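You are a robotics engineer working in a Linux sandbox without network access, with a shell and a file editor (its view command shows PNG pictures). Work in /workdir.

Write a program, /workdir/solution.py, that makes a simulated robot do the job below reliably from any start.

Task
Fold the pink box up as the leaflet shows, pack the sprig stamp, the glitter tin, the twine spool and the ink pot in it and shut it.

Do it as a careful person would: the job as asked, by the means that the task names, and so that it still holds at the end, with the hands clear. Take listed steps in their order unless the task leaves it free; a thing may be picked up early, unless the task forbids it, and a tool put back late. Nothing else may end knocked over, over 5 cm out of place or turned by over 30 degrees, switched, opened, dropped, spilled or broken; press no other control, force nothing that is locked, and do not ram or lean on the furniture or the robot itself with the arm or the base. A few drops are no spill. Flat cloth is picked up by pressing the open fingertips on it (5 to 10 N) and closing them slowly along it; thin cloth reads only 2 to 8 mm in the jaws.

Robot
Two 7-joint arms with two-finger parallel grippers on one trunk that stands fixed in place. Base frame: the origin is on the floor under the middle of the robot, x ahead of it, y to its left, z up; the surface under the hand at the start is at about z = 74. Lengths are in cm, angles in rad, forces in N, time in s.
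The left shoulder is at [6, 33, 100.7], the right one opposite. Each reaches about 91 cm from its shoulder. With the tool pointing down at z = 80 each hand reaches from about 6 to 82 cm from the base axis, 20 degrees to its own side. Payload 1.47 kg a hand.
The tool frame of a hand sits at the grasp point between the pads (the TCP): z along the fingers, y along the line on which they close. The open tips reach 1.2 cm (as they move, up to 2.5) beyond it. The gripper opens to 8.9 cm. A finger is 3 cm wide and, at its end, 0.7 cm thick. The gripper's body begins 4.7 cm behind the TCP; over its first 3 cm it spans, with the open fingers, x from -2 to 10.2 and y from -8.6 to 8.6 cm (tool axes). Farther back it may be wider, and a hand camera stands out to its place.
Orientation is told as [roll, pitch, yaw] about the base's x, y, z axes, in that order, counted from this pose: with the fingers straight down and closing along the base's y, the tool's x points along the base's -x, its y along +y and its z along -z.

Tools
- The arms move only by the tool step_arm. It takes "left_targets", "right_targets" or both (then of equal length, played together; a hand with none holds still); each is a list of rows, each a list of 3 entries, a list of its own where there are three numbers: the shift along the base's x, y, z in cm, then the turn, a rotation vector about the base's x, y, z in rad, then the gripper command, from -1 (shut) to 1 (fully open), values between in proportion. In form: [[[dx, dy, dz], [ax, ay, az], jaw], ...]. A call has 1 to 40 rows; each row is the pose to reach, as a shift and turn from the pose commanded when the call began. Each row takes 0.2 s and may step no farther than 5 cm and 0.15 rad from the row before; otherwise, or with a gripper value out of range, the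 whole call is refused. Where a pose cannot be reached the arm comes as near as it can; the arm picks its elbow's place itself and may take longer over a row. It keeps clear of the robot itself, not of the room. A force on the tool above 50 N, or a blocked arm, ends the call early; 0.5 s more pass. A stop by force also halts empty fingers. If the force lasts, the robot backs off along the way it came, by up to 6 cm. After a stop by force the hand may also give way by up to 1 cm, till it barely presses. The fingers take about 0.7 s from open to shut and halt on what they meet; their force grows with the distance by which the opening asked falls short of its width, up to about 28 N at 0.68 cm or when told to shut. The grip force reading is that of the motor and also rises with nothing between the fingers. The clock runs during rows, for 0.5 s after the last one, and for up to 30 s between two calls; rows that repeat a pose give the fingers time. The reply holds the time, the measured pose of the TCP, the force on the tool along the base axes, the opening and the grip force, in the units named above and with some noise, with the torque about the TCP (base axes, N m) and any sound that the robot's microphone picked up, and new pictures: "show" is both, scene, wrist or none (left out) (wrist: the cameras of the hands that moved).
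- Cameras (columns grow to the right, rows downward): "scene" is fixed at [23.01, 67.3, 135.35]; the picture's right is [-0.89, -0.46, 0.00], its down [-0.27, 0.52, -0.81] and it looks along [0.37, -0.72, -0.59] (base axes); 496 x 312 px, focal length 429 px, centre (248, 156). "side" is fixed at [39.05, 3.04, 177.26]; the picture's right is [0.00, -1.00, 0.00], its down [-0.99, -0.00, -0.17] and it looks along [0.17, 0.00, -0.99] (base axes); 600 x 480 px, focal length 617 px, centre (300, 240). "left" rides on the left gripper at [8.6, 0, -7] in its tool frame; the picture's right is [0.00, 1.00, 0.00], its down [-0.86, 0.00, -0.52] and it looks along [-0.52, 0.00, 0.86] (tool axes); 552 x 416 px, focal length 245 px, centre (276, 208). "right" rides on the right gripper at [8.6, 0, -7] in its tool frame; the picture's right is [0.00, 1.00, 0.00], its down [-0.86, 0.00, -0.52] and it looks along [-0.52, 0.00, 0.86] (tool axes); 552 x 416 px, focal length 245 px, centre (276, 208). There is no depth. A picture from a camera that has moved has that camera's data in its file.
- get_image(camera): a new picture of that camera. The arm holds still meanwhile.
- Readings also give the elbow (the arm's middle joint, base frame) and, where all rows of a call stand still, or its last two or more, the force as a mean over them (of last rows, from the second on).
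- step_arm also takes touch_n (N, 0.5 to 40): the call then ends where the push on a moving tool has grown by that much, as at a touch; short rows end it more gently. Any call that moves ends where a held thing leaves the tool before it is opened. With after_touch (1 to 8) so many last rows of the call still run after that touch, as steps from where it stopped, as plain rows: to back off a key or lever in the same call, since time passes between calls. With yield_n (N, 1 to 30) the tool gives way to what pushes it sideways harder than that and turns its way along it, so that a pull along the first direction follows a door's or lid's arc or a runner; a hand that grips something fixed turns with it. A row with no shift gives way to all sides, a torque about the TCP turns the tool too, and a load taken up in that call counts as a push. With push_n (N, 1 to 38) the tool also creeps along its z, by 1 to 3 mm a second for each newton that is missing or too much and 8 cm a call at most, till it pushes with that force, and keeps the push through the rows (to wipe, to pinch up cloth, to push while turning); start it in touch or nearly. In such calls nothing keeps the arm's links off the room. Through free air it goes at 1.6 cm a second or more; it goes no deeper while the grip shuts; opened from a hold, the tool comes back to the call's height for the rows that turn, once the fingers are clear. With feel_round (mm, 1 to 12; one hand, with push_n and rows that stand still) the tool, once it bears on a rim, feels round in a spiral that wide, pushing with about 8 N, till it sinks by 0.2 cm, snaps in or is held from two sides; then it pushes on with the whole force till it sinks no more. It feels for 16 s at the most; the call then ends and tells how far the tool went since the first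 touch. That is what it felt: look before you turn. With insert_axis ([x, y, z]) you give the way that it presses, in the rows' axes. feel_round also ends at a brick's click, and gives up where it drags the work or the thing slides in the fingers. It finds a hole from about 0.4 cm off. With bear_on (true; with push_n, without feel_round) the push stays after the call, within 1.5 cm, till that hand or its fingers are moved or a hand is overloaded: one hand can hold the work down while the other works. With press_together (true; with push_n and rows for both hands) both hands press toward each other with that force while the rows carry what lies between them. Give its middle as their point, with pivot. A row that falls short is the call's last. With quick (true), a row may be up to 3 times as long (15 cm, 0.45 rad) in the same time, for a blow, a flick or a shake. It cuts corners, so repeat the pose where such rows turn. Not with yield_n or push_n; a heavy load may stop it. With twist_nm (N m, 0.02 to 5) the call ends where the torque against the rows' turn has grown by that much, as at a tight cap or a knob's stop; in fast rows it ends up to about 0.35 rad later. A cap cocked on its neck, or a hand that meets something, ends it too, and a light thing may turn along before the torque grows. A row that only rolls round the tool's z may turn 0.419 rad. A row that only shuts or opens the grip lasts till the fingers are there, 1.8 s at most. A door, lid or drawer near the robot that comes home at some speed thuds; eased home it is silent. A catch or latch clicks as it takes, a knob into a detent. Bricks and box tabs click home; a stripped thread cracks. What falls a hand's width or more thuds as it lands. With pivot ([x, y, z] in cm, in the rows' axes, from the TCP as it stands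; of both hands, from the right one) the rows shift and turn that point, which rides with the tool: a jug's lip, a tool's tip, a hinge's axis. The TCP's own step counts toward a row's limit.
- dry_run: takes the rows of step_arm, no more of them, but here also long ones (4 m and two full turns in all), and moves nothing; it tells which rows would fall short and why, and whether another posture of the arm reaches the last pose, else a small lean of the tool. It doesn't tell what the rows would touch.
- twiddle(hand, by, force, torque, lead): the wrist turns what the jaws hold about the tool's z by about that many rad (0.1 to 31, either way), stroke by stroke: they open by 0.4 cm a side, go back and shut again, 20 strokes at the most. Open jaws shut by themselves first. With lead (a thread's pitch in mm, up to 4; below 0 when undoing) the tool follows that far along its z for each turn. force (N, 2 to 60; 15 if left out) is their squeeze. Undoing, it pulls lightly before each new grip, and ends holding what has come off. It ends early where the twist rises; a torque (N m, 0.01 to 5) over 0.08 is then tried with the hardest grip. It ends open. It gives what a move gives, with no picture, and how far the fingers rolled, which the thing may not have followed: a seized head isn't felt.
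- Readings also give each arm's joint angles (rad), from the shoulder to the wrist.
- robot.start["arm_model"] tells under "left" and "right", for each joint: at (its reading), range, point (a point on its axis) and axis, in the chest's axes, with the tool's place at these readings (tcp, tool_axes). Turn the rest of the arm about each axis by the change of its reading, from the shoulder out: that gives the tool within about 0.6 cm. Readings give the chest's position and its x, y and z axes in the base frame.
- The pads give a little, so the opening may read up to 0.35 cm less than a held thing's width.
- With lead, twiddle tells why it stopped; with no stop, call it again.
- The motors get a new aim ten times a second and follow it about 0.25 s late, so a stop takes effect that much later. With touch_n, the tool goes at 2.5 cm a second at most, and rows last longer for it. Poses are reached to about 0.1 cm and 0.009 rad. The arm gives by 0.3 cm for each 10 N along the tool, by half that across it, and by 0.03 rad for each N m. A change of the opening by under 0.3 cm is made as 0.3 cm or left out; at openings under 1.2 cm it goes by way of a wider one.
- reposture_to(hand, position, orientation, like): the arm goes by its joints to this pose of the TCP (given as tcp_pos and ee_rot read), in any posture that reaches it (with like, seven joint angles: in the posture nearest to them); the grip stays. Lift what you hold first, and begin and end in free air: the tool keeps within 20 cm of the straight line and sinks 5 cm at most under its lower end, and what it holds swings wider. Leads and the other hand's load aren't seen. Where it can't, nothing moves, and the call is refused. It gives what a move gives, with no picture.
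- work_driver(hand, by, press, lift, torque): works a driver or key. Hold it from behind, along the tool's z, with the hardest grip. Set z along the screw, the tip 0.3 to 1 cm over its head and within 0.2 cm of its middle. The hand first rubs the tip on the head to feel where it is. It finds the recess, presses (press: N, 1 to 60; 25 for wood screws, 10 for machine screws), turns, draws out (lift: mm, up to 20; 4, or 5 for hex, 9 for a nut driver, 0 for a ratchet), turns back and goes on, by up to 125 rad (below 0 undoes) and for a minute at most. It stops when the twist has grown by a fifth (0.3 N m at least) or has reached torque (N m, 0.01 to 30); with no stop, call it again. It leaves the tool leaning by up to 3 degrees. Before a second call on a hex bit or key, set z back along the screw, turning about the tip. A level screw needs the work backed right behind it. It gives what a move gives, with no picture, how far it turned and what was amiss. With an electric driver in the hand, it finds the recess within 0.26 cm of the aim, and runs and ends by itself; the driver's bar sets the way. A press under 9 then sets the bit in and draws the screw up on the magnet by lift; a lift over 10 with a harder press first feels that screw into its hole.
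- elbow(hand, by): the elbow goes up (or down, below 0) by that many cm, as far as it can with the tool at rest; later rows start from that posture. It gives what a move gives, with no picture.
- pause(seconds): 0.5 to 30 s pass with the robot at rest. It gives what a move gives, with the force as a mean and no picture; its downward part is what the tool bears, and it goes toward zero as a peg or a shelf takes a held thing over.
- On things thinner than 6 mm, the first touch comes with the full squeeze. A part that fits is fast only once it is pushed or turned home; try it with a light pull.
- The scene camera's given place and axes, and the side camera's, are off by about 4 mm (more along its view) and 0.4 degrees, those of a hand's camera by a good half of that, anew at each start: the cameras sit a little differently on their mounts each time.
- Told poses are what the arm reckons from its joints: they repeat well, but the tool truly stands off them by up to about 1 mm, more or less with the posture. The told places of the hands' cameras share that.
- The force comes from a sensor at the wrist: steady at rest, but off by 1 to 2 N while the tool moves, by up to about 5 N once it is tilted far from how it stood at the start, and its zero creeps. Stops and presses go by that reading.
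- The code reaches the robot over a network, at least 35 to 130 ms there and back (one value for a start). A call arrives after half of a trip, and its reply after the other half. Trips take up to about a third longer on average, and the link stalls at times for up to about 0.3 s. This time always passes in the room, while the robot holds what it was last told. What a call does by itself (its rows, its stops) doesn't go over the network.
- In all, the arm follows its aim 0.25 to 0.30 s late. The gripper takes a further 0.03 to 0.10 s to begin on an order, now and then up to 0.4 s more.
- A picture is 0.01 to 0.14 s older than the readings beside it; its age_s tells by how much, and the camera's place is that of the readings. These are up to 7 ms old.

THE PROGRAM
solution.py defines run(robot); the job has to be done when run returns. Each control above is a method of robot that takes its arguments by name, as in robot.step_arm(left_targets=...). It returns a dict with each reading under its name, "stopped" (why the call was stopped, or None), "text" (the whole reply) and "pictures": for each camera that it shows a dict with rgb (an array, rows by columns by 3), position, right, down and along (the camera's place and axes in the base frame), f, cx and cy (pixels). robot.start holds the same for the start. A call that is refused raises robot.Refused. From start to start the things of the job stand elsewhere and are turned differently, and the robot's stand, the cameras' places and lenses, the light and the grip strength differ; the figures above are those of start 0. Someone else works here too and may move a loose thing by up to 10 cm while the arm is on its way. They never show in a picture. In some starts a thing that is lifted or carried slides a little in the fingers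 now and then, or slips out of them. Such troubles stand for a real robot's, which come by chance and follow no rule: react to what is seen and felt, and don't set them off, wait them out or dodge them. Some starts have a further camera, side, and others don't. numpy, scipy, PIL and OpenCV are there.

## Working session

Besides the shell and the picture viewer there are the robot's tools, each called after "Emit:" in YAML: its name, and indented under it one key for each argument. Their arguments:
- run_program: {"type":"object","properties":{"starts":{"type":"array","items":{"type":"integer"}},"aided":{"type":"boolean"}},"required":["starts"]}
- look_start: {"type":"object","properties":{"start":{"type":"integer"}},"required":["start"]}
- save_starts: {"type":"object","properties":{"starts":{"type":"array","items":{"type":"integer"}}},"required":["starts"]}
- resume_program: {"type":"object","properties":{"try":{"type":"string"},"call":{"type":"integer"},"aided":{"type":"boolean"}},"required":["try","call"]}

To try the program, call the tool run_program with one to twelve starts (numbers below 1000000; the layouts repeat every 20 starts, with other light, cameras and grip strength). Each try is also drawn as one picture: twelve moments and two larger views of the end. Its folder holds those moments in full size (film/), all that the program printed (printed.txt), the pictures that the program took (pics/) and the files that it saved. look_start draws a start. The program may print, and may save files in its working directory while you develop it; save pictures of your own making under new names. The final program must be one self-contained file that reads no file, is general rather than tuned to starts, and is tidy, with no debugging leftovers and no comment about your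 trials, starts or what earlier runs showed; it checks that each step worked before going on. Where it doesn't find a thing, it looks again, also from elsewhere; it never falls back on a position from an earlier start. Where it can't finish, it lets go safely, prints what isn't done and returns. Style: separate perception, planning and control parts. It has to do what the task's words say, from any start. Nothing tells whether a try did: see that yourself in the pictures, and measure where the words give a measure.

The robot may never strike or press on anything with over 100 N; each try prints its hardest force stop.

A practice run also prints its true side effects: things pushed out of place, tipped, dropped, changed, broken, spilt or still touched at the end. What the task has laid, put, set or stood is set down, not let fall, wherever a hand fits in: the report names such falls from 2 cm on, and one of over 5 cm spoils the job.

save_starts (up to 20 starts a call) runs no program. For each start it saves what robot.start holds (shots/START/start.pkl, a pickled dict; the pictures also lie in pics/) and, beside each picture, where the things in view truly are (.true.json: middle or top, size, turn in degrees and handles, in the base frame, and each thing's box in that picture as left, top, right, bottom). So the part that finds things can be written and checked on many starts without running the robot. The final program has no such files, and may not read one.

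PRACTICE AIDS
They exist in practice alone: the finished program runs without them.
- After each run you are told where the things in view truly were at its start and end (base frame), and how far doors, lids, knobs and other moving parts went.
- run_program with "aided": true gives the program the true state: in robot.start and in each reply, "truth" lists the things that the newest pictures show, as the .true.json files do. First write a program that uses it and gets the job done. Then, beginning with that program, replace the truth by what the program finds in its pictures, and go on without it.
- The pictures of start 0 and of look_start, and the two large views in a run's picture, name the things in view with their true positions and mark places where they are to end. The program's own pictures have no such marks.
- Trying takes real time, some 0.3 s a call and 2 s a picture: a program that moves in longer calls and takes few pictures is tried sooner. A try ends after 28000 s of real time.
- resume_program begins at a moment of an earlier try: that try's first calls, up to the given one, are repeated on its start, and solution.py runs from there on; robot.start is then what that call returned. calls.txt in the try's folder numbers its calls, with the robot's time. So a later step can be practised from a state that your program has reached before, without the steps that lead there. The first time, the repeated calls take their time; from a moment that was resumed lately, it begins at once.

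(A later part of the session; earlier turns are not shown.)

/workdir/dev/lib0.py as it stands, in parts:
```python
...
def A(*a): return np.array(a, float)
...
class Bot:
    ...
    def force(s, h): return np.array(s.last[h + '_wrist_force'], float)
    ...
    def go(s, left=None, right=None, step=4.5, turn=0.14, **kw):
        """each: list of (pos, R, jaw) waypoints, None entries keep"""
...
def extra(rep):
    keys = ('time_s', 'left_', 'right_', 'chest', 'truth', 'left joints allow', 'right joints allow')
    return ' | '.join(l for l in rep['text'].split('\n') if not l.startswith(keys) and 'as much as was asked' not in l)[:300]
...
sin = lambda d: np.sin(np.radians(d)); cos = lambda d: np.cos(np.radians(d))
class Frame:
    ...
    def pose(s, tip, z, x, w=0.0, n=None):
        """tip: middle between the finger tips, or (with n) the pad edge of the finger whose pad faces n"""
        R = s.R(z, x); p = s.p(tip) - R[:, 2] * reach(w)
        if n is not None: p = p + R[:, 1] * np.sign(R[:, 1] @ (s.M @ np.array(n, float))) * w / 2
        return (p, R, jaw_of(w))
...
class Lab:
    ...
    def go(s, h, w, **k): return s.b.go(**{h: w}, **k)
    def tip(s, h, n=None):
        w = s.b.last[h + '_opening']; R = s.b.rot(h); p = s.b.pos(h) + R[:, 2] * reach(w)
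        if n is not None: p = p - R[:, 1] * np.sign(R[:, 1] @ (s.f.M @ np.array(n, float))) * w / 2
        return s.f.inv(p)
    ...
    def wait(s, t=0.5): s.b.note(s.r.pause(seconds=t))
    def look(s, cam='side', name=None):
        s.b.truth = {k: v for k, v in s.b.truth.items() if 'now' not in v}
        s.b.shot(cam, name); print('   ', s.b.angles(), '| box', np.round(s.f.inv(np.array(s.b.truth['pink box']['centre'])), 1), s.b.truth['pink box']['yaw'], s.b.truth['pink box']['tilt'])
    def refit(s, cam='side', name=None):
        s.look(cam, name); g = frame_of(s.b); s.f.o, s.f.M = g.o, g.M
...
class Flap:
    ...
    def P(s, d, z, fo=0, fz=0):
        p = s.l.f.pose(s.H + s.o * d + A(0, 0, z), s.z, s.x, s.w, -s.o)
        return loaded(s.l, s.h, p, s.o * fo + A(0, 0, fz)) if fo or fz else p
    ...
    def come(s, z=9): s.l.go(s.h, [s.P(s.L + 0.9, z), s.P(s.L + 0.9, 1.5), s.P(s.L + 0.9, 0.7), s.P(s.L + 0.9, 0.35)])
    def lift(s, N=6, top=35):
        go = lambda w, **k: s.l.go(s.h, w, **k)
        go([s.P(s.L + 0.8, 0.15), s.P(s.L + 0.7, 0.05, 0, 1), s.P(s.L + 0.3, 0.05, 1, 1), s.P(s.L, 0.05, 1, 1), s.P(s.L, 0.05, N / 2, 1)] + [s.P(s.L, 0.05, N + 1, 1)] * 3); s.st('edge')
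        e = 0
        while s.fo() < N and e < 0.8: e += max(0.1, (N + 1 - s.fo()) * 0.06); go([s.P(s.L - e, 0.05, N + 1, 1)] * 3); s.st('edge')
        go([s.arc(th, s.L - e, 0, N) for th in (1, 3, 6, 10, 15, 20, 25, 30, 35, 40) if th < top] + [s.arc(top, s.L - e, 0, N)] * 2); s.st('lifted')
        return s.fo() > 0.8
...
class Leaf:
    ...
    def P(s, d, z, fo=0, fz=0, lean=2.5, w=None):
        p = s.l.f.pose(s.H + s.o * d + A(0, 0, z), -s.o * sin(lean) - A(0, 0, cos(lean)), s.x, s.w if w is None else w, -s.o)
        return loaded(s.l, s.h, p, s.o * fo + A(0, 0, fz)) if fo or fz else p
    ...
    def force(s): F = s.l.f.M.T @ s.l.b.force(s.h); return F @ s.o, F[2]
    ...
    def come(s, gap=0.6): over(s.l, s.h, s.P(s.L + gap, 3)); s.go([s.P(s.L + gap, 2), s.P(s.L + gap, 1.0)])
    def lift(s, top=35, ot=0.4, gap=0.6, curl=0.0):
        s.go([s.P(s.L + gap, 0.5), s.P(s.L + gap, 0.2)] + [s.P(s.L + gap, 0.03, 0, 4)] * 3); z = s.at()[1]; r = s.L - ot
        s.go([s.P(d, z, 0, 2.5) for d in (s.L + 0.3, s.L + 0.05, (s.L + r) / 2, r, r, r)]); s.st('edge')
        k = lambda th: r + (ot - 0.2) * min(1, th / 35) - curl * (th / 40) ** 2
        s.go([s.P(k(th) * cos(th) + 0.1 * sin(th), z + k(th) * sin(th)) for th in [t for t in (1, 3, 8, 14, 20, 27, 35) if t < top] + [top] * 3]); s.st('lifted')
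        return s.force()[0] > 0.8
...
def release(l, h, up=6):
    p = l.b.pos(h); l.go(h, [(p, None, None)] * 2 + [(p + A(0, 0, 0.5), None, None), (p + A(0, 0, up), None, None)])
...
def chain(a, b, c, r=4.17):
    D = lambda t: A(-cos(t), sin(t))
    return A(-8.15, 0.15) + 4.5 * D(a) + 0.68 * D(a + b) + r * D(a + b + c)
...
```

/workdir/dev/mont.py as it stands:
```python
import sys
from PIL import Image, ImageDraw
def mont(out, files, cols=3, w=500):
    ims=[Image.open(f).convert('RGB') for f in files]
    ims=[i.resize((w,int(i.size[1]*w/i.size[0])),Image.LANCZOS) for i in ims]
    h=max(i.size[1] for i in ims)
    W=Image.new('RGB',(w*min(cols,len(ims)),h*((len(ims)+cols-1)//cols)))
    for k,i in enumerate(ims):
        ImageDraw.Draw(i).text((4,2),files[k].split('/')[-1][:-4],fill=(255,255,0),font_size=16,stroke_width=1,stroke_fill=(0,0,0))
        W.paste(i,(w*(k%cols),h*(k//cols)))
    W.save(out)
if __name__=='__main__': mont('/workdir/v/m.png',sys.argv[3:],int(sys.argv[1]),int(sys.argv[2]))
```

```bash
cd /workdir
cat runs/030_start1/printed.txt | head -60; ls runs/030_start1 runs/022_start1 runs/022_start1/pics v; cat dev/geo.py | head -60
```

```text
    Rback_ear=91 Lback_ear=90 Rside=92 Lside=92 Rfront_ear=92 | box [-0.  -0.   0.1] 174.0 0
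0 [0.0, 0.0, 0.0] pen 0.08 up 0.11 [ 0.9 -4.1  0.7] 14.2
4 [2.5, 1.1, 0.9] pen 0.11 up 0.12 [ 1.1 -3.4 -0.2] 14.2
8 [5.0, 3.1, 2.6] pen 0.14 up 0.14 [ 1.2 -4.1 -0.2] 14.2
12 [6.9, 4.5, 3.9] pen 0.15 up 0.11 [ 0.3 -3.8 -0.2] 14.2
16 [9.2, 6.2, 5.4] pen 0.17 up 0.15 [ 0.9 -4.3  0. ] 14.2
20 [11.2, 7.8, 6.8] pen 0.20 up 0.07 [ 1. -4.  0.] 14.1
25 [13.2, 10.2, 9.1] pen 0.23 up 0.09 [ 0.1 -4.9  0.3] 14.1
32 [0.2, -0.2, -0.0] pen 1.98 up -4.53 [ 0.2 -0.5  0.2] 14.1
    Rback_ear=92 Lback_ear=90 Rside=92 Rfront_ear=92 Lfront_ear=91 Lside=92 | box [0.2 0.1 0.1] 175.0 0
0 [0.0, -0.1, 0.1] pen 0.03 up 0.10 [ 0.2 -5.5  1.5] 14.1
4 [2.6, 1.2, 0.9] pen 0.04 up 0.11 [ 1.  -4.4  0. ] 14.1
8 [4.9, 2.9, 2.5] pen 0.08 up 0.09 [ 0.9 -3.9  0. ] 14.1
12 [6.7, 4.7, 4.1] pen 0.07 up 0.12 [ 0.8 -5.1  0.2] 14.1
16 [9.2, 6.2, 5.4] pen 0.10 up 0.09 [ 0.8 -4.7 -0.2] 14.1
20 [11.0, 8.3, 7.4] pen 0.12 up 0.13 [ 0.8 -5.3  0.3] 14.1
25 [13.6, 10.3, 9.1] pen 0.14 up 0.11 [ 0.6 -5.2  0.4] 14.0
32 [17.9, 13.0, 11.6] pen 0.19 up 0.08 [ 0.5 -5.8  1. ] 14.0
40 [20.5, 20.4, 14.5] pen 0.20 up 0.07 [-0.  -6.7  2.5] 14.0
    wall_top=4 front_wall=4 inner_wall=-2 Rback_ear=92 Lback_ear=91 Rfront_ear=92 Lfront_ear=91 Rside=92 Lside=92 | box [0.1 0.1 0.1] 174.0 0
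0 [3.7, 3.7, -1.4] pen -0.48 up 0.94 [  1.4 -11.9   1.3] 13.9
4 [5.2, 6.8, 1.0] pen -0.45 up 0.98 [  1.1 -10.2   1.7] 13.8
8 [7.9, 9.0, 3.0] pen -0.41 up 1.03 [ 0.9 -8.2  1.6] 13.8
12 [9.8, 11.1, 4.8] pen -0.38 up 1.07 [ 0.8 -7.6  1.7] 13.8
16 [13.1, 12.4, 5.9] pen -0.33 up 1.09 [ 0.8 -6.5  1.7] 13.8
20 [15.5, 13.9, 7.1] pen -0.35 up 1.12 [ 2.4 -5.7  1.2] 13.8
25 [17.8, 16.4, 9.3] pen -0.37 up 1.11 [ 0.8 -5.8  1.4] 13.8
32 [21.7, 19.9, 12.2] pen -0.39 up 1.09 [ 1.  -6.   1.6] 13.8
40 [25.5, 25.7, 13.6] pen -0.38 up 1.08 [ 0.4 -6.2  2.6] 13.8
runs/022_start1:
L.pkl
L.png
calls.txt
film
film.png
log.jsonl
pics
printed.txt
solution.py

runs/022_start1/pics:
076_side.json
076_side.png
081_side.json
081_side.png
091_side.json
091_side.png
097_side.json
097_side.png
099_side.json
099_side.png
107_side.json
107_side.png
113_side.json
113_side.png
116_side.json
116_side.png
117_right.json
117_right.png

runs/030_start1:
calls.txt
film
film.png
log.jsonl
pics
printed.txt
solution.py

v:
leaf.png
m.png
scene0.png
scene_a.png
scene_b.png
scene_c.png
side0.png
side_a.png
side_b.png
side_c.png
import json,glob,numpy as np,pickle,cv2
from PIL import Image,ImageDraw
np.set_printoptions(precision=2,suppress=True)
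acc={}
for s in range(20):
    T={}
    for f in glob.glob(f'shots/{s}/pics/*.true.json'):
        for t in json.load(open(f))['things']: T[t['name']]=t
    c=np.array(T['pink box']['centre'][:2]); 
    far=[t for n,t in T.items() if n in('pink box lid','pink box lid flap','pink box inner wall','pink box wall top','pink box back wall','pink box front wall')]
    num=sum((np.array(t['pivot'][:2])-c)*((np.array(t['pivot'][:2])-c)@[-np.sin(np.radians(T['pink box']['yaw'])),np.cos(np.radians(T['pink box']['yaw']))]) for t in far)
    ey=num/np.linalg.norm(num); ex=np.array([ey[1],-ey[0]])
    if s==1: C1,EX,EY=c,ex,ey
    for n,t in T.items():
        if 'pivot' in t:
            acc.setdefault(n,[]).append([(np.array(t[k][:2])-c)@e for k in('pivot','centre') for e in(ex,ey)])
for n,v in sorted(acc.items()): print(n,len(v),np.mean(v,0))
def rect(p,c,ex,ey,u0,u1,v0,v1,s,z=74.25):
    V,U=np.meshgrid(np.arange(v0,v1,1/s),np.arange(u0,u1,1/s))
    P=np.stack([c[0]+U*ex[0]+V*ey[0],c[1]+U*ex[1]+V*ey[1],U*0+z],-1)-p['position']
    d=P@p['along']
    return cv2.remap(np.asarray(p['rgb'],np.uint8),(p['cx']-.5+p['f']*(P@p['right'])/d).astype('f4'),(p['cy']-.5+p['f']*(P@p['down'])/d).astype('f4'),cv2.INTER_CUBIC)
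s=30
a=rect(pickle.load(open('runs/002_start1/a1.pkl','rb'))[0],C1,EX,EY,-15,15,-20,11,s)
b=rect(pickle.load(open('runs/002_start1/a3.pkl','rb'))[0],C1,EX,EY,-15,15,11,33,s)
im=Image.fromarray(np.hstack([a,b])); d=ImageDraw.Draw(im)
for v in range(-20,33):
    for u in range(-15,15):
        x,y=(v+20)*s,(u+15)*s; r=2 if (u%5==0 and v%5==0) else 0.6; d.ellipse([x-r,y-r,x+r,y+r],fill=(0,0,255))
    if v%5==0: d.text(((v+20)*s+3,2),str(v),fill=(0,0,255),font_size=16)
for u in range(-15,15,5): d.text((2,(u+15)*s),str(u),fill=(0,0,255),font_size=16)
im.save('v/m.png')
```

View /workdir/start0/pics/000_side.png

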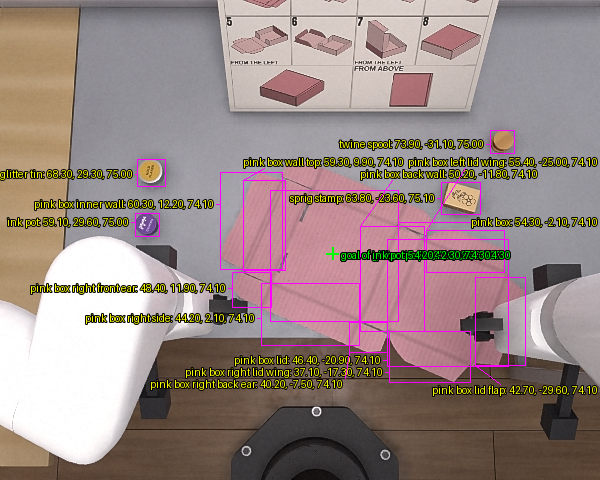

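```bash
cd /workdir; cat >> dev/lib0.py <<'E'
def tilt_pose(l, P, phi, w):
    """inner finger's pad corner at P=(v, z), tool leaning outward by phi"""
    return l.f.pose((0, P[0], P[1]), (0, sin(phi), -cos(phi)), X, w, (0, -1, 0))
def on_inner(a, b, c, phi, rho=3.0):
    t = a + b + c; m = A(-sin(t), -cos(t)); n = A(cos(phi), sin(phi)); up = A(-sin(phi), cos(phi))
    return chain(a, b, c, rho) + m * (0.15 - min(0, 0.7 * n @ m, (1.37 * n + 0.85 * up) @ m))
def front_lift(l):
    F = l.F; s = Leaf(l, F, (0, -8.15), (0, -1), 9.5, X)
    s.come(); l.refit(F)
    s.lift(40, 0.4, 0.6, 0.7); l.wait(2); l.look(F)
    s.go([s.P(10.3, 5), s.P(10.3, 1), s.P(10.3, 0.4)]); l.look(F)
    def way(a):
        b, c = 0.8 * a, 0.6 * a; t = a + b + c
        e = chain(a, b, c, 4.3) - A(0, 1.0) if t <= 90 else chain(a, b, c, 3.3)
        return s.P(-8.15 - e[0] + 0.15 * sin(t) - 0.3 * max(0, 1 - t / 90), max(0.3, e[1]))
    for seg in ((0, 3, 6, 10, 14, 18, 22), (26, 30, 35, 40), (45, 50, 55)):
        s.go([way(a) for a in seg + seg[-1:] * 2]); s.st(f'way {seg[-1]}'); l.look(F)
    l.wait(5)
    s.go([way(a) for a in (45, 35, 25)] + [s.P(10.3, 4.5)]); l.look(F)
def front_roll(l):
    F, L, b, f = l.F, l.L, l.b, l.f
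    def st(t):
        print(t, 'B', l.tip(F, (0, -1, 0)), 'w', b.last[F + '_opening'], 'f', np.round(f.M.T @ b.force(F), 1), 'grip', b.last[F + '_grasp_force'], 'L', np.round(f.M.T @ b.force(L), 1), extra(b.last))
    W = lambda a, bb, c, w=5.5, phi=25: tilt_pose(l, on_inner(a, bb, c, phi), phi, w)
    p = l.b.cmd[F]; l.go(F, [(p[0] + A(0, 0, 7), None, None)]); l.go(F, [tilt_pose(l, (-19.5, 11), 25, 5.5)] * 3 + [tilt_pose(l, (-19.5, 3.8), 25, 5.5)])
    for seg in (((22, 15, 12), (28, 20, 16), (34, 25, 20), (40, 30, 25)), ((50, 35, 30), (60, 39, 33), (70, 42, 36)), ((80, 45, 39), (86, 46, 41), (91, 47, 42))):
        l.go(F, [W(*s) for s in seg + seg[-1:] * 2]); st(str(seg[-1])); l.look(F, 'b%d' % seg[-1][0])
    def down(bb, c):
        phi = 0.28 * (179 - bb - c); P = on_inner(91, bb, c, phi)
        return tilt_pose(l, P, phi, (P[0] + 8.3) / cos(phi))
    for seg in (((47, 42),), ((52, 47), (58, 53), (64, 58)), ((70, 63), (76, 69)), ((82, 75), (86, 81)), ((89, 90),)):
        l.go(F, [down(*s) for s in seg + seg[-1:] * 3]); st(str(seg[-1])); l.look(F, 'c%d' % seg[-1][0])
E
cat > dev/e15.py <<'E'
def run(robot):
    l = Lab(robot)
    front_lift(l); front_roll(l)
E
cat dev/lib0.py dev/e15.py > solution.py
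```

```text
(no output)
```

Emit:
resume_program:
  try: "022_start1"
  call: 93
  aided: true

```text
start 1: the program ran to its end; ended at 267 s after 38 calls; force stops 0; side effects: kit box right back ear is still touched; kit box left back ear is still touched; kit box inner is still touched; picture: runs/031_start1/film.png
truly, at the start (base frame, cm): pink box middle [50.2, 6.5, 74.1], turned 174.0 degrees; sprig stamp middle [46.7, -33.4, 75.1], turned 28.0 degrees; pink box inside top [50.2, 6.4, 74.3], turned 174.0 degrees; glitter tin middle [70.8, 35.1, 75.0], turned -50.0 degrees; twine spool middle [65.7, -11.8, 75.0], turned -30.0 degrees; ink pot middle [83.6, 27.0, 75.0], turned -155.0 degrees; pink box left lid wing middle [57.9, -15.0, 74.1], turned to 0.0 degrees (shut 90.0, open 0.0); pink box lid flap middle [47.1, -23.1, 74.1], turned to 0.0 degrees (shut 90.0, open 0.0); pink box lid middle [48.1, -13.7, 74.1], turned to 0.0 degrees (shut 90.0, open 0.0); pink box right front ear middle [40.5, 18.3, 74.1], turned to -0.0 degrees (shut 90.0, open 0.0); pink box inner wall middle [51.9, 22.0, 74.1], turned to 0.0 degrees (shut 90.0, open 0.0); pink box left back ear middle [60.0, -4.9, 74.1], turned to 0.0 degrees (shut 90.0, open 0.0); pink box wall top middle [51.6, 19.5, 74.1], turned to -0.0 degrees (shut 90.0, open 0.0); pink box front wall middle [51.3, 16.9, 74.1], turned to -0.0 degrees (shut 90.0, open 0.0); pink box back wall middle [49.1, -3.8, 74.1], turned to -0.0 degrees (shut 90.0, open 0.0); pink box right lid wing middle [38.2, -12.9, 74.1], turned to 0.0 degrees (shut 90.0, open 0.0)
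truly, at the end (base frame, cm): pink box middle [50.4, 5.9, 74.1], turned 174.0 degrees; sprig stamp middle [46.7, -33.4, 75.1], turned 28.0 degrees; pink box inside top [50.3, 5.7, 74.3], turned 174.0 degrees; glitter tin middle [70.8, 35.1, 75.0], turned -50.0 degrees; twine spool middle [65.7, -11.8, 75.0], turned -30.0 degrees; ink pot middle [83.6, 27.0, 75.0], turned -155.0 degrees; pink box wall top middle [51.1, 13.9, 78.7], turned to 90.3 degrees (shut 90.0, open 0.0); pink box inner wall middle [50.9, 11.4, 78.6], turned to 3.6 degrees (shut 90.0, open 0.0); pink box front wall middle [51.2, 14.1, 76.4], turned to 87.3 degrees (shut 90.0, open 0.0); pink box back wall middle [49.3, -4.5, 74.2], turned to 0.0 degrees (shut 90.0, open 0.0); pink box right back ear middle [43.5, -1.2, 76.4], turned to 92.6 degrees (shut 90.0, open 0.0); pink box left front ear middle [56.9, 13.1, 76.5], turned to 89.8 degrees (shut 90.0, open 0.0); pink box right front ear middle [45.3, 14.2, 76.4], turned to 91.0 degrees (shut 90.0, open 0.0); pink box left back ear middle [55.7, -2.4, 76.4], turned to 91.1 degrees (shut 90.0, open 0.0); pink box right side middle [41.7, 6.8, 76.4], turned to 89.6 degrees (shut 90.0, open 0.0); pink box left side middle [59.0, 5.1, 76.4], turned to 88.9 degrees (shut 90.0, open 0.0)
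truly, parts that move: pink box left lid wing turns from 90 (shut) to 0 (open) degrees: 0 at the start, 0 to 0 on the way, 0 at the end; pink box lid flap turns from 90 (shut) to 0 (open) degrees: 0 at the start, 0 to 0 on the way, 0 at the end; pink box lid turns from 90 (shut) to 0 (open) degrees: 0 at the start, 0 to 0 on the way, -0 at the end; pink box right front ear turns from 90 (shut) to 0 (open) degrees: -0 at the start, -0 to 92.4 on the way, 91 at the end; pink box inner wall turns from 90 (shut) to 0 (open) degrees: 0 at the start, -0.9 to 14.1 on the way, 3.6 at the end; pink box left back ear turns from 90 (shut) to 0 (open) degrees: 0 at the start, 0 to 91.1 on the way, 91.1 at the end; pink box wall top turns from 90 (shut) to 0 (open) degrees: -0 at the start, -0 to 90.3 on the way, 90.3 at the end; pink box front wall turns from 90 (shut) to 0 (open) degrees: -0 at the start, -0 to 90.6 on the way, 87.3 at the end
5 Lback_ear=90 Rfront_ear=92 Lfront_ear=91 Rside=92 Lside=92 | box [0.1 0.1 0.1] 174.0 0
way 55 d 1.07 z 6.98 fo 13.3 fz 4.4 other [-5.6  8.7 26.6] 
    inner_wall=6 wall_top=11 Rback_ear=87 Lback_ear=86 front_wall=76 Lfront_ear=91 Rfront_ear=92 Rside=92 Lside=92 | box [0.1 0.1 0.1] 174.0 0
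    inner_wall=1 wall_top=5 Rback_ear=91 front_wall=42 Lback_ear=90 Rfront_ear=92 Lfront_ear=91 Rside=92 Lside=92 | box [0.2 0.2 0.1] 174.0 0
(40, 30, 25) B [  0.06 -12.48   6.8 ] w 5.47 f [ 0.2 -1.1 -0.4] grip 0.1 L [-3.4  1.4 23.3] 
    inner_wall=2 Rback_ear=91 wall_top=6 Lback_ear=90 front_wall=63 Rside=92 Rfront_ear=92 Lfront_ear=91 Lside=92 | box [0.2 0.2 0.1] 174.0 0
(70, 42, 36) B [ 0.17 -7.03  7.05] w 5.53 f [-0.1 -3.1  3.8] grip 0.5 L [-3.   1.4 23.3] 
    inner_wall=10 wall_top=17 Rback_ear=92 front_wall=91 Lback_ear=90 Rfront_ear=92 Lfront_ear=91 Rside=92 Lside=92 | box [0.2 0.2 0.1] 174.0 0
(91, 47, 42) B [ 0.23 -4.35  5.79] w 5.72 f [ 1.  -0.4  7. ] grip 2.8 L [-2.9  1.4 23. ] 
    wall_top=49 inner_wall=12 front_wall=91 Rback_ear=92 Rfront_ear=92 Lfront_ear=91 Lback_ear=90 Rside=92 Lside=92 | box [0.2 0.2 0.1] 174.0 0
(47, 42) B [ 0.17 -4.49  5.61] w 4.35 f [ 1.3 -2.2  3.8] grip 0.8 L [-2.7  1.6 23.2] 
    inner_wall=8 wall_top=48 front_wall=91 Rback_ear=92 Lback_ear=90 Rfront_ear=92 Lfront_ear=91 Rside=92 Lside=92 | box [0.3 0.2 0.1] 174.0 0
(64, 58) B [ 0.3  -4.72  4.13] w 3.91 f [-0.7 -4.5 11.9] grip 5.4 L [-2.8  1.3 23.1] 
    wall_top=63 inner_wall=9 front_wall=91 Rback_ear=92 Lfront_ear=91 Rfront_ear=92 Lback_ear=90 Rside=92 Lside=92 | box [0.3 0.2 0.1] 174.0 0
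(76, 69) B [ 0.4  -5.57  3.05] w 3.15 f [-0.8 -7.3 12.5] grip 5.1 L [-2.6  1.3 22.9] 
    wall_top=56 inner_wall=5 front_wall=91 Rback_ear=92 Lfront_ear=91 Rfront_ear=92 Lback_ear=90 Rside=92 Lside=92 | box [0.3 0.2 0.1] 174.0 0
  stopped: stopped in row 4 (left hand): the held thing left the tool; the commanded pose is now the measured one
(86, 81) B [ 0.37 -5.7   2.83] w 3.15 f [ 0.1 -1.8  2.7] grip 16.2 L [-0.3  0.1  4.4] stopped in row 4 (left hand): the held thing left the tool; the commanded pose is now the measured one
    wall_top=60 inner_wall=6 front_wall=91 Rback_ear=93 Lfront_ear=91 Rfront_ear=92 Lback_ear=91 Rside=89 Lside=89 | box [0.3 0.2 0.1] 174.0 0
(89, 90) B [ 0.35 -5.93  2.34] w 3.15 f [ 0.4 -0.  14.8] grip 17.1 L [-0.2 -0.4  5.2] 
    wall_top=90 inner_wall=4 front_wall=87 Rback_ear=93 Lfront_ear=90 Rfront_ear=91 Lback_ear=91 Rside=90 Lside=89 | box [0.3 0.2 0.1] 174.0 0
```

```bash
cd /workdir; cat runs/031_start1/printed.txt | head -14; python3 dev/mont.py 3 552 runs/031_start1/{b40,b70,b91,c47,c64,c76,c86,c89}.png
```

```text
    Rback_ear=91 Lback_ear=90 Rfront_ear=92 Lfront_ear=91 Rside=92 Lside=92 | box [ 0.1 -0.   0.1] 174.0 0
edge d 9.44 z 0.04 fo 4.3 fz 2.5 other [-4.   0.3 24.2] 
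lifted d 7.12 z 5.65 fo 7.0 fz 2.8 other [-3.8  0.8 24.4] 
    inner_wall=14 wall_top=17 Rback_ear=92 front_wall=22 Lback_ear=90 Rfront_ear=92 Lfront_ear=91 Rside=92 Lside=92 | box [0.1 0.1 0.1] 174.0 0
    inner_wall=-1 wall_top=3 front_wall=6 Rback_ear=92 Lback_ear=90 Rfront_ear=92 Lfront_ear=91 Rside=92 Lside=92 | box [0.1 0.1 0.1] 174.0 0
way 22 d 7.46 z 4.77 fo 3.6 fz 0.3 other [-3.5  0.9 24.3] 
    inner_wall=8 wall_top=13 front_wall=26 Rback_ear=92 Lback_ear=90 Rfront_ear=92 Lfront_ear=91 Rside=92 Lside=92 | box [0.1 0.1 0.1] 174.0 0
way 40 d 3.54 z 7.07 fo 3.0 fz 1.4 other [-3.3  0.9 24.2] 
    inner_wall=10 wall_top=15 Rback_ear=92 front_wall=55 Lback_ear=90 Rfront_ear=92 Lfront_ear=91 Rside=92 Lside=92 | box [0.1 0.1 0.1] 174.0 0
way 55 d 1.07 z 6.98 fo 13.3 fz 4.4 other [-5.6  8.7 26.6] 
    inner_wall=6 wall_top=11 Rback_ear=87 Lback_ear=86 front_wall=76 Lfront_ear=91 Rfront_ear=92 Rside=92 Lside=92 | box [0.1 0.1 0.1] 174.0 0
    inner_wall=1 wall_top=5 Rback_ear=91 front_wall=42 Lback_ear=90 Rfront_ear=92 Lfront_ear=91 Rside=92 Lside=92 | box [0.2 0.2 0.1] 174.0 0
(40, 30, 25) B [  0.06 -12.48   6.8 ] w 5.47 f [ 0.2 -1.1 -0.4] grip 0.1 L [-3.4  1.4 23.3] 
    inner_wall=2 Rback_ear=91 wall_top=6 Lback_ear=90 front_wall=63 Rside=92 Rfront_ear=92 Lfront_ear=91 Lside=92 | box [0.2 0.2 0.1] 174.0 0
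```

View /workdir/v/m.png

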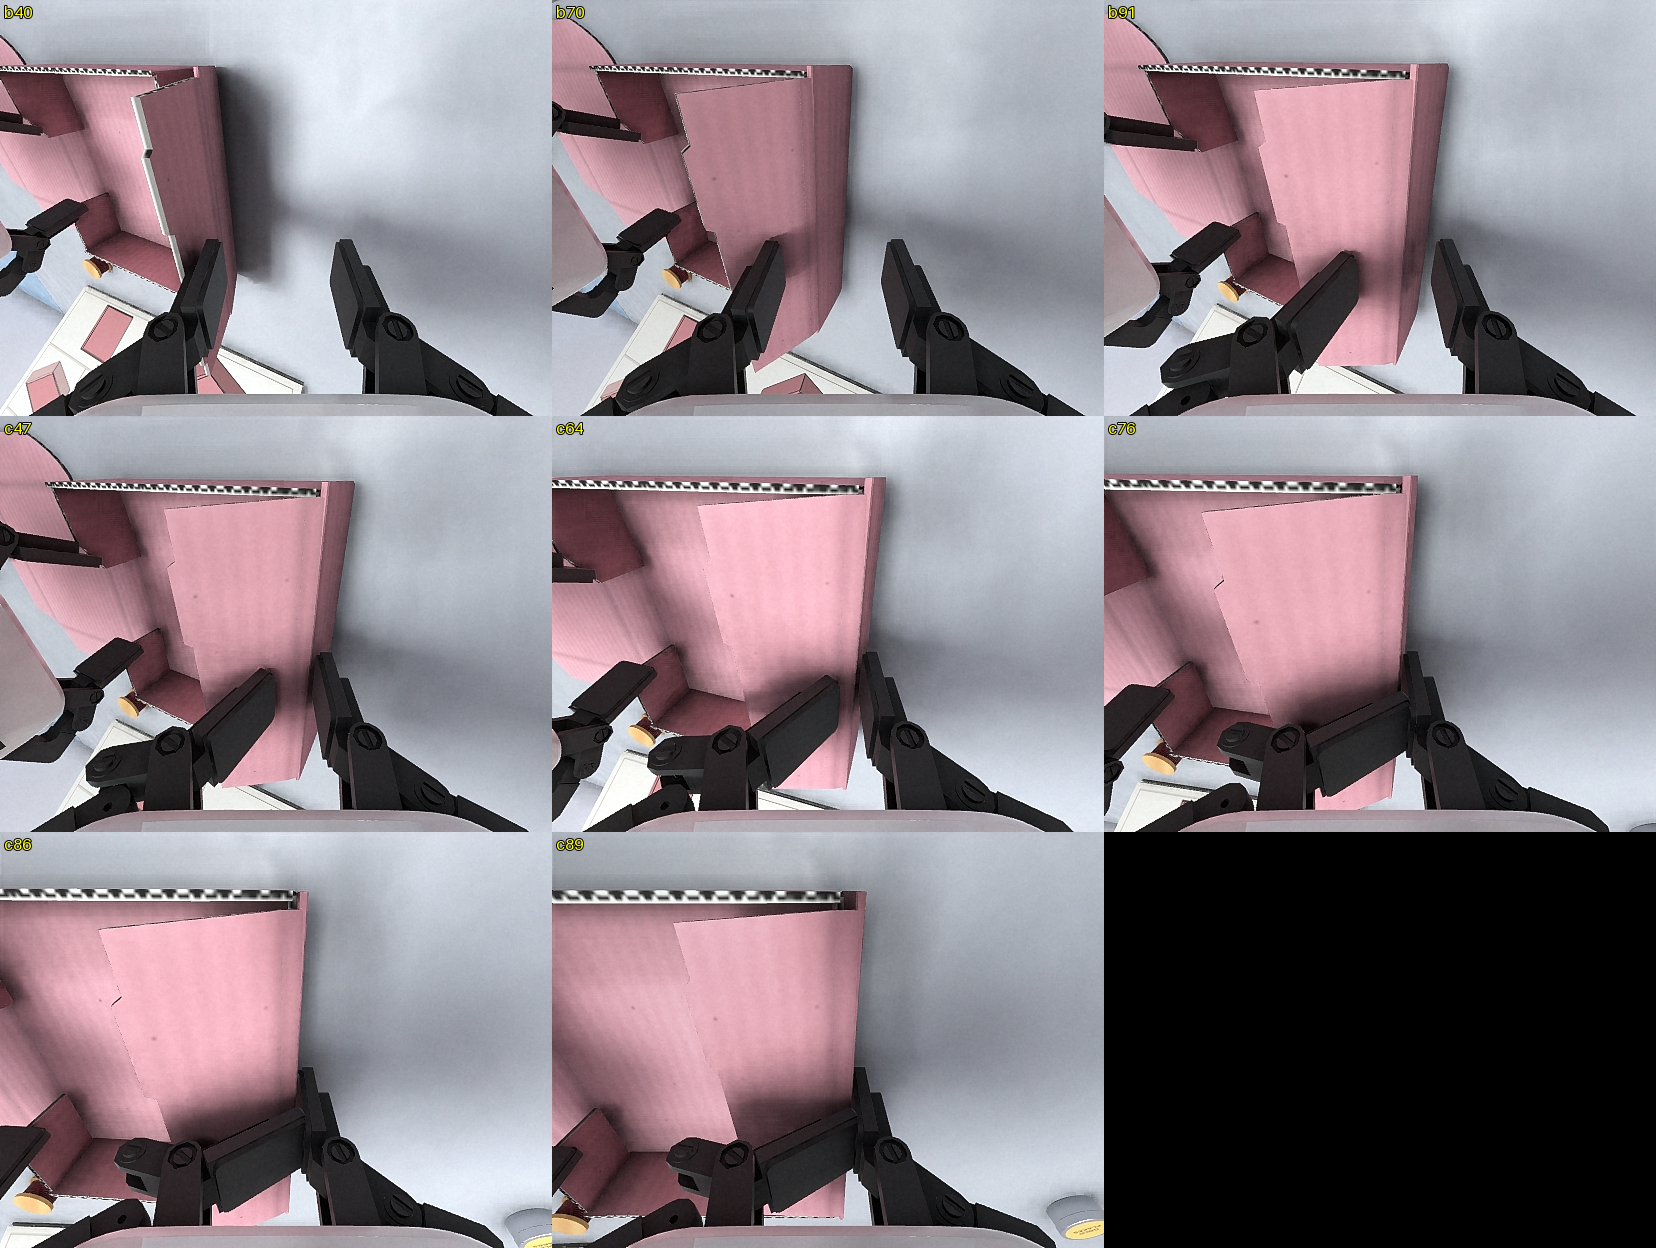

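```bash
cd /workdir; ls runs/031_start1/film; python3 dev/mont.py 3 600 $(ls runs/031_start1/film/*.png | sed -n '4,9p')
```

```text
00_215s.png
01_215s.png
02_228s.png
03_228s.png
04_228s.png
05_245s.png
06_245s.png
07_258s.png
08_258s.png
09_258s.png
10_267s.png
11_267s.png
```

View /workdir/v/m.png

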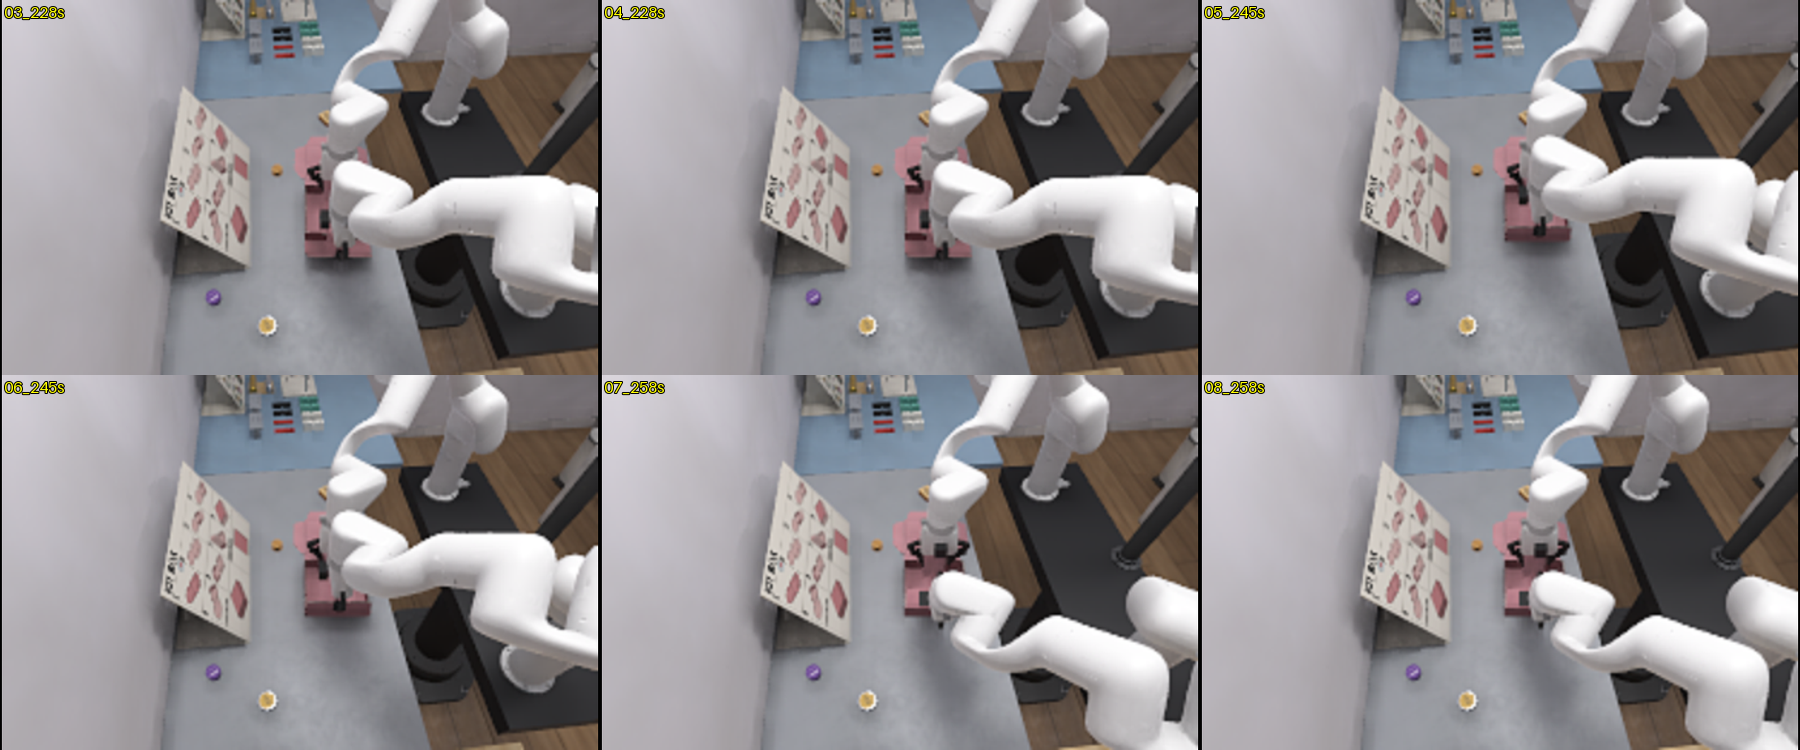

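```bash
cd /workdir
cat >> dev/lib0.py <<'E'
def shut_on(a, b, c, phi=0):
    t = a + b + c; m = A(-sin(t), -cos(t)); n = A(cos(phi), sin(phi)); up = A(-sin(phi), cos(phi))
    h = max(-(s * k * n + z * up) @ m for s in (-1, 1) for k, z in ((0.7, 0), (1.37, 0.85)))
    if t < 80: return chain(a, b, c, 4.3) + A(-1.37 + 0.3 - 0.15 * sin(t), -1.2)
    return chain(a, b, c, np.interp(t, (90, 180, 270), (2.7, 3.1, 3.9))) + m * (0.15 + h)
def shut_pose(l, Q, phi=0): return l.f.pose((0, Q[0], max(0.25, Q[1])), (0, sin(phi), -cos(phi)), X, 0)
def front_roll2(l):
    F, L, b, f = l.F, l.L, l.b, l.f
    s = Leaf(l, F, (0, -8.15), (0, -1), 9.5, X)
    s.come(); l.refit(F)
    s.lift(40, 0.4, 0.6, 0.7); l.wait(2)
    s.go([s.P(10.3, 5), s.P(11.2, 8)]); l.go(F, [shut_pose(l, (-20, 8))] * 4 + [shut_pose(l, (-20, 1)), shut_pose(l, (-19.3, 0.3))]); l.look(F)
    def st(t): print(t, 'Q', l.tip(F), 'f', np.round(f.M.T @ b.force(F), 1), 'L', np.round(f.M.T @ b.force(L), 1), extra(b.last))
    ph = lambda t: np.interp(t, (0, 60, 150, 200, 240), (0, 12, 15, 12, 0))
    W = lambda *s: shut_pose(l, shut_on(*s, ph(sum(s))), ph(sum(s)))
    for seg in ([(a, 0.45 * a, 0.25 * a) for a in (0, 3, 6, 10, 15, 20, 26)], ((35, 13, 8), (45, 14, 9), (55, 15, 10), (65, 15, 10)), ((75, 16, 10), (85, 16, 10), (91, 18, 11), (91, 30, 12), (91, 42, 12)),
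                ((91, 54, 12), (91, 66, 13), (91, 78, 13), (91, 90, 14)), ((91, 91, 25), (91, 91, 36), (91, 91, 48)), ((91, 91, 58), (91, 91, 68)), ((91, 91, 74), (91, 91, 78)), ((91, 91, 82),), ((91, 91, 86),), ((91, 91, 90),), ((91, 91, 94),), ((91, 91, 98),)):
        l.go(F, [W(*s) for s in list(seg) + list(seg[-1:]) * 2]); st(str(seg[-1])); l.look(F, 'b%d' % sum(seg[-1]))
        if 'click' in extra(b.last): break
    l.go(F, [W(91, 91, 80), shut_pose(l, (-4, 2)), shut_pose(l, (-4, 8), 10), shut_pose(l, (-10, 10), 10)]); l.look(F)
    release(l, L, 8); l.look(F, 'end')
E
cat > dev/e15.py <<'E'
def run(robot):
    l = Lab(robot)
    front_roll2(l)
E
cat dev/lib0.py dev/e15.py > solution.py
```

```text
(no output)
```

Emit:
resume_program:
  try: "022_start1"
  call: 93
  aided: true

```text
start 1: the program ran to its end; ended at 263 s after 39 calls; force stops 0; side effects: none; picture: runs/032_start1/film.png
truly, at the start (base frame, cm): pink box middle [50.2, 6.5, 74.1], turned 174.0 degrees; sprig stamp middle [46.7, -33.4, 75.1], turned 28.0 degrees; pink box inside top [50.2, 6.4, 74.3], turned 174.0 degrees; glitter tin middle [70.8, 35.1, 75.0], turned -50.0 degrees; twine spool middle [65.7, -11.8, 75.0], turned -30.0 degrees; ink pot middle [83.6, 27.0, 75.0], turned -155.0 degrees; pink box left lid wing middle [57.9, -15.0, 74.1], turned to 0.0 degrees (shut 90.0, open 0.0); pink box lid flap middle [47.1, -23.1, 74.1], turned to 0.0 degrees (shut 90.0, open 0.0); pink box lid middle [48.1, -13.7, 74.1], turned to 0.0 degrees (shut 90.0, open 0.0); pink box right front ear middle [40.5, 18.3, 74.1], turned to -0.0 degrees (shut 90.0, open 0.0); pink box inner wall middle [51.9, 22.0, 74.1], turned to 0.0 degrees (shut 90.0, open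 0.0); pink box left back ear middle [60.0, -4.9, 74.1], turned to 0.0 degrees (shut 90.0, open 0.0); pink box wall top middle [51.6, 19.5, 74.1], turned to -0.0 degrees (shut 90.0, open 0.0); pink box front wall middle [51.3, 16.9, 74.1], turned to -0.0 degrees (shut 90.0, open 0.0); pink box back wall middle [49.1, -3.8, 74.1], turned to -0.0 degrees (shut 90.0, open 0.0); pink box right lid wing middle [38.2, -12.9, 74.1], turned to 0.0 degrees (shut 90.0, open 0.0)
truly, at the end (base frame, cm): pink box middle [50.3, 6.0, 74.2], turned 174.0 degrees; sprig stamp middle [46.7, -33.4, 75.1], turned 28.0 degrees; pink box inside top [50.3, 5.8, 74.3], turned 174.0 degrees; glitter tin middle [70.8, 35.1, 75.0], turned -50.0 degrees; twine spool middle [65.7, -11.8, 75.0], turned -30.0 degrees; ink pot middle [83.6, 27.0, 75.0], turned -155.0 degrees; pink box right back ear middle [41.6, -1.4, 77.4], turned to 81.8 degrees (shut 90.0, open 0.0); pink box back wall middle [49.3, -4.4, 74.2], turned to 0.0 degrees (shut 90.0, open 0.0); pink box left back ear middle [57.4, -2.9, 77.5], turned to 83.6 degrees (shut 90.0, open 0.0); pink box wall top middle [51.6, 18.9, 74.9], turned to 4.3 degrees (shut 90.0, open 0.0); pink box right front ear middle [43.4, 14.5, 77.7], turned to 91.1 degrees (shut 90.0, open 0.0); pink box front wall middle [51.4, 16.3, 74.5], turned to 8.1 degrees (shut 90.0, open 0.0); pink box inner wall middle [51.9, 21.4, 75.5], turned to 1.2 degrees (shut 90.0, open 0.0); pink box left front ear middle [58.7, 13.0, 77.7], turned to 90.6 degrees (shut 90.0, open 0.0); pink box right side middle [40.4, 7.0, 76.0], turned to 53.7 degrees (shut 90.0, open 0.0); pink box lid middle [48.3, -14.2, 74.2], turned to -0.0 degrees (shut 90.0, open 0.0)
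truly, parts that move: pink box left lid wing turns from 90 (shut) to 0 (open) degrees: 0 at the start, 0 to 0 on the way, 0 at the end; pink box lid flap turns from 90 (shut) to 0 (open) degrees: 0 at the start, 0 to 0 on the way, 0 at the end; pink box lid turns from 90 (shut) to 0 (open) degrees: 0 at the start, 0 to 0 on the way, -0 at the end; pink box right front ear turns from 90 (shut) to 0 (open) degrees: -0 at the start, -0 to 92.4 on the way, 91.1 at the end; pink box inner wall turns from 90 (shut) to 0 (open) degrees: 0 at the start, -0.8 to 13.9 on the way, 1.2 at the end; pink box left back ear turns from 90 (shut) to 0 (open) degrees: 0 at the start, 0 to 90.6 on the way, 83.6 at the end; pink box wall top turns from 90 (shut) to 0 (open) degrees: -0 at the start, -0 to 16.3 on the way, 4.3 at the end; pink box front wall turns from 90 (shut) to 0 (open) degrees: -0 at the start, -0 to 22.7 on the way, 8.1 at the end
[0.1 0.1 0.1] 174.0 0
(91, 42, 12) Q [ 0.07 -5.48  7.23] f [ 0.1 -0.8  0.2] L [-3.1  0.6 23.3] 
    Rback_ear=92 Lback_ear=90 Rfront_ear=92 Lfront_ear=91 front_wall=8 wall_top=4 Rside=92 Lside=92 inner_wall=1 | box [0.1 0.1 0.1] 174.0 0
(91, 90, 14) Q [ 0.12 -4.22  4.29] f [ 0.2 -0.6  0.1] L [-2.7  0.5 23.2] 
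    Rback_ear=92 Lback_ear=90 Rfront_ear=92 Lfront_ear=91 front_wall=8 wall_top=4 Rside=92 Lside=92 inner_wall=1 | box [0.2 0.1 0.1] 174.0 0
(91, 91, 48) Q [ 0.11 -4.58  2.43] f [ 0.3 -0.5  0.2] L [-2.8  0.3 23.2] 
    Rback_ear=92 Rfront_ear=92 Lfront_ear=91 Lback_ear=90 front_wall=8 wall_top=4 Rside=92 Lside=92 inner_wall=1 | box [0.2 0.1 0.1] 174.0 0
(91, 91, 68) Q [ 0.13 -5.07  1.52] f [ 0.4 -0.6  0.3] L [-2.5  0.4 23. ] 
    Rback_ear=92 front_wall=8 Rfront_ear=92 Lfront_ear=91 Lback_ear=90 wall_top=4 Rside=92 Lside=92 inner_wall=1 | box [0.2 0.1 0.1] 174.0 0
(91, 91, 78) Q [ 0.07 -5.41  1.18] f [ 0.4 -0.4  0.1] L [-2.5  0.2 22.9] 
    Rback_ear=92 front_wall=8 Rfront_ear=92 Lfront_ear=91 Lback_ear=90 wall_top=4 Rside=92 inner_wall=1 Lside=92 | box [0.2 0.1 0.1] 174.0 0
(91, 91, 82) Q [ 0.06 -5.58  1.  ] f [ 0.3 -0.6  0.3] L [-2.6  0.3 22.9] 
    front_wall=8 Rback_ear=92 Rfront_ear=92 Lfront_ear=91 Lback_ear=90 wall_top=4 inner_wall=1 Rside=92 Lside=92 | box [0.2 0.1 0.1] 174.0 0
(91, 91, 86) Q [ 0.09 -5.81  0.82] f [ 0.2 -0.5  0.3] L [-2.6  0.4 23. ] 
    front_wall=8 Rback_ear=92 Rfront_ear=92 Lfront_ear=91 Lback_ear=90 wall_top=4 inner_wall=1 Rside=92 Lside=92 | box [0.2 0.1 0.1] 174.0 0
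(91, 91, 90) Q [ 0.1  -6.01  0.76] f [ 0.2 -0.5  0.1] L [-2.4  0.2 22.7] 
    front_wall=8 Rback_ear=92 Rfront_ear=92 Lfront_ear=91 Lback_ear=90 wall_top=4 inner_wall=1 Rside=92 Lside=92 | box [0.2 0.1 0.1] 174.0 0
(91, 91, 94) Q [ 0.13 -6.29  0.6 ] f [ 0.4 -0.4  0.2] L [-2.2  0.3 22.7] 
    front_wall=8 Rback_ear=92 Rfront_ear=92 Lfront_ear=91 wall_top=4 Lback_ear=90 inner_wall=1 Rside=92 Lside=92 | box [0.2 0.1 0.1] 174.0 0
(91, 91, 98) Q [ 0.09 -6.5   0.53] f [ 0.1 -0.6  0.3] L [-2.3  0.2 22.8] 
    front_wall=8 Rfront_ear=92 Rback_ear=92 Lfront_ear=91 wall_top=4 Lback_ear=90 inner_wall=1 Rside=92 Lside=92 | box [0.2 0.1 0.1] 174.0 0
    Rback_ear=92 Lback_ear=90 Rside=92 wall_top=4 Rfront_ear=92 front_wall=8 Lfront_ear=91 inner_wall=1 Lside=92 | box [0.2 0.1 0.1] 174.0 0
  short right [48.56 -2.11 85.06] [48.83 -1.61 86.49] 
    Rback_ear=82 Lback_ear=84 wall_top=4 Rfront_ear=91 front_wall=8 inner_wall=1 Lfront_ear=91 Rside=54 | box [0.2 0.1 0.2] 174.0 0
```

```bash
cd /workdir; cut -c1-230 runs/032_start1/printed.txt | sed 's/[RL]\(back\|front\)_ear=[0-9]* //g'
```

```text
    Rside=92 Lside=92 | box [ 0.1 -0.   0.1] 174.0 0
edge d 9.44 z 0.04 fo 4.3 fz 2.5 other [-4.   0.3 24.2] 
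lifted d 7.11 z 5.67 fo 7.1 fz 2.8 other [-3.9  0.6 24.4] 
    inner_wall=-1 wall_top=2 front_wall=6 Rside=92 Lside=92 | box [0.1 0.1 0.1] 174.0 0
(26, 11.700000000000001, 6.5) Q [  0.1  -17.03   4.38] f [ 0.3 -0.7  0.1] L [-3.5  0.5 24.2] 
    inner_wall=1 wall_top=4 front_wall=8 Rside=92 Lside=92 | box [0.1 0.1 0.1] 174.0 0
(65, 15, 10) Q [  0.13 -11.51   7.65] f [ 0.1 -0.7  0.3] L [-3.1  0.7 23.3] 
    inner_wall=1 wall_top=4 front_wall=8 Rside=92 Lside=92 | box [0.1 0.1 0.1] 174.0 0
(91, 42, 12) Q [ 0.07 -5.48  7.23] f [ 0.1 -0.8  0.2] L [-3.1  0.6 23.3] 
    front_wall=8 wall_top=4 Rside=92 Lside=92 inner_wall=1 | box [0.1 0.1 0.1] 174.0 0
(91, 90, 14) Q [ 0.12 -4.22  4.29] f [ 0.2 -0.6  0.1] L [-2.7  0.5 23.2] 
    front_wall=8 wall_top=4 Rside=92 Lside=92 inner_wall=1 | box [0.2 0.1 0.1] 174.0 0
(91, 91, 48) Q [ 0.11 -4.58  2.43] f [ 0.3 -0.5  0.2] L [-2.8  0.3 23.2] 
    front_wall=8 wall_top=4 Rside=92 Lside=92 inner_wall=1 | box [0.2 0.1 0.1] 174.0 0
(91, 91, 68) Q [ 0.13 -5.07  1.52] f [ 0.4 -0.6  0.3] L [-2.5  0.4 23. ] 
    front_wall=8 wall_top=4 Rside=92 Lside=92 inner_wall=1 | box [0.2 0.1 0.1] 174.0 0
(91, 91, 78) Q [ 0.07 -5.41  1.18] f [ 0.4 -0.4  0.1] L [-2.5  0.2 22.9] 
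    front_wall=8 wall_top=4 Rside=92 inner_wall=1 Lside=92 | box [0.2 0.1 0.1] 174.0 0
(91, 91, 82) Q [ 0.06 -5.58  1.  ] f [ 0.3 -0.6  0.3] L [-2.6  0.3 22.9] 
    front_wall=8 wall_top=4 inner_wall=1 Rside=92 Lside=92 | box [0.2 0.1 0.1] 174.0 0
(91, 91, 86) Q [ 0.09 -5.81  0.82] f [ 0.2 -0.5  0.3] L [-2.6  0.4 23. ] 
    front_wall=8 wall_top=4 inner_wall=1 Rside=92 Lside=92 | box [0.2 0.1 0.1] 174.0 0
(91, 91, 90) Q [ 0.1  -6.01  0.76] f [ 0.2 -0.5  0.1] L [-2.4  0.2 22.7] 
    front_wall=8 wall_top=4 inner_wall=1 Rside=92 Lside=92 | box [0.2 0.1 0.1] 174.0 0
(91, 91, 94) Q [ 0.13 -6.29  0.6 ] f [ 0.4 -0.4  0.2] L [-2.2  0.3 22.7] 
    front_wall=8 wall_top=4 inner_wall=1 Rside=92 Lside=92 | box [0.2 0.1 0.1] 174.0 0
(91, 91, 98) Q [ 0.09 -6.5   0.53] f [ 0.1 -0.6  0.3] L [-2.3  0.2 22.8] 
    front_wall=8 wall_top=4 inner_wall=1 Rside=92 Lside=92 | box [0.2 0.1 0.1] 174.0 0
    Rside=92 wall_top=4 front_wall=8 inner_wall=1 Lside=92 | box [0.2 0.1 0.1] 174.0 0
  short right [48.56 -2.11 85.06] [48.83 -1.61 86.49] 
    wall_top=4 front_wall=8 inner_wall=1 Rside=54 | box [0.2 0.1 0.2] 174.0 0
```

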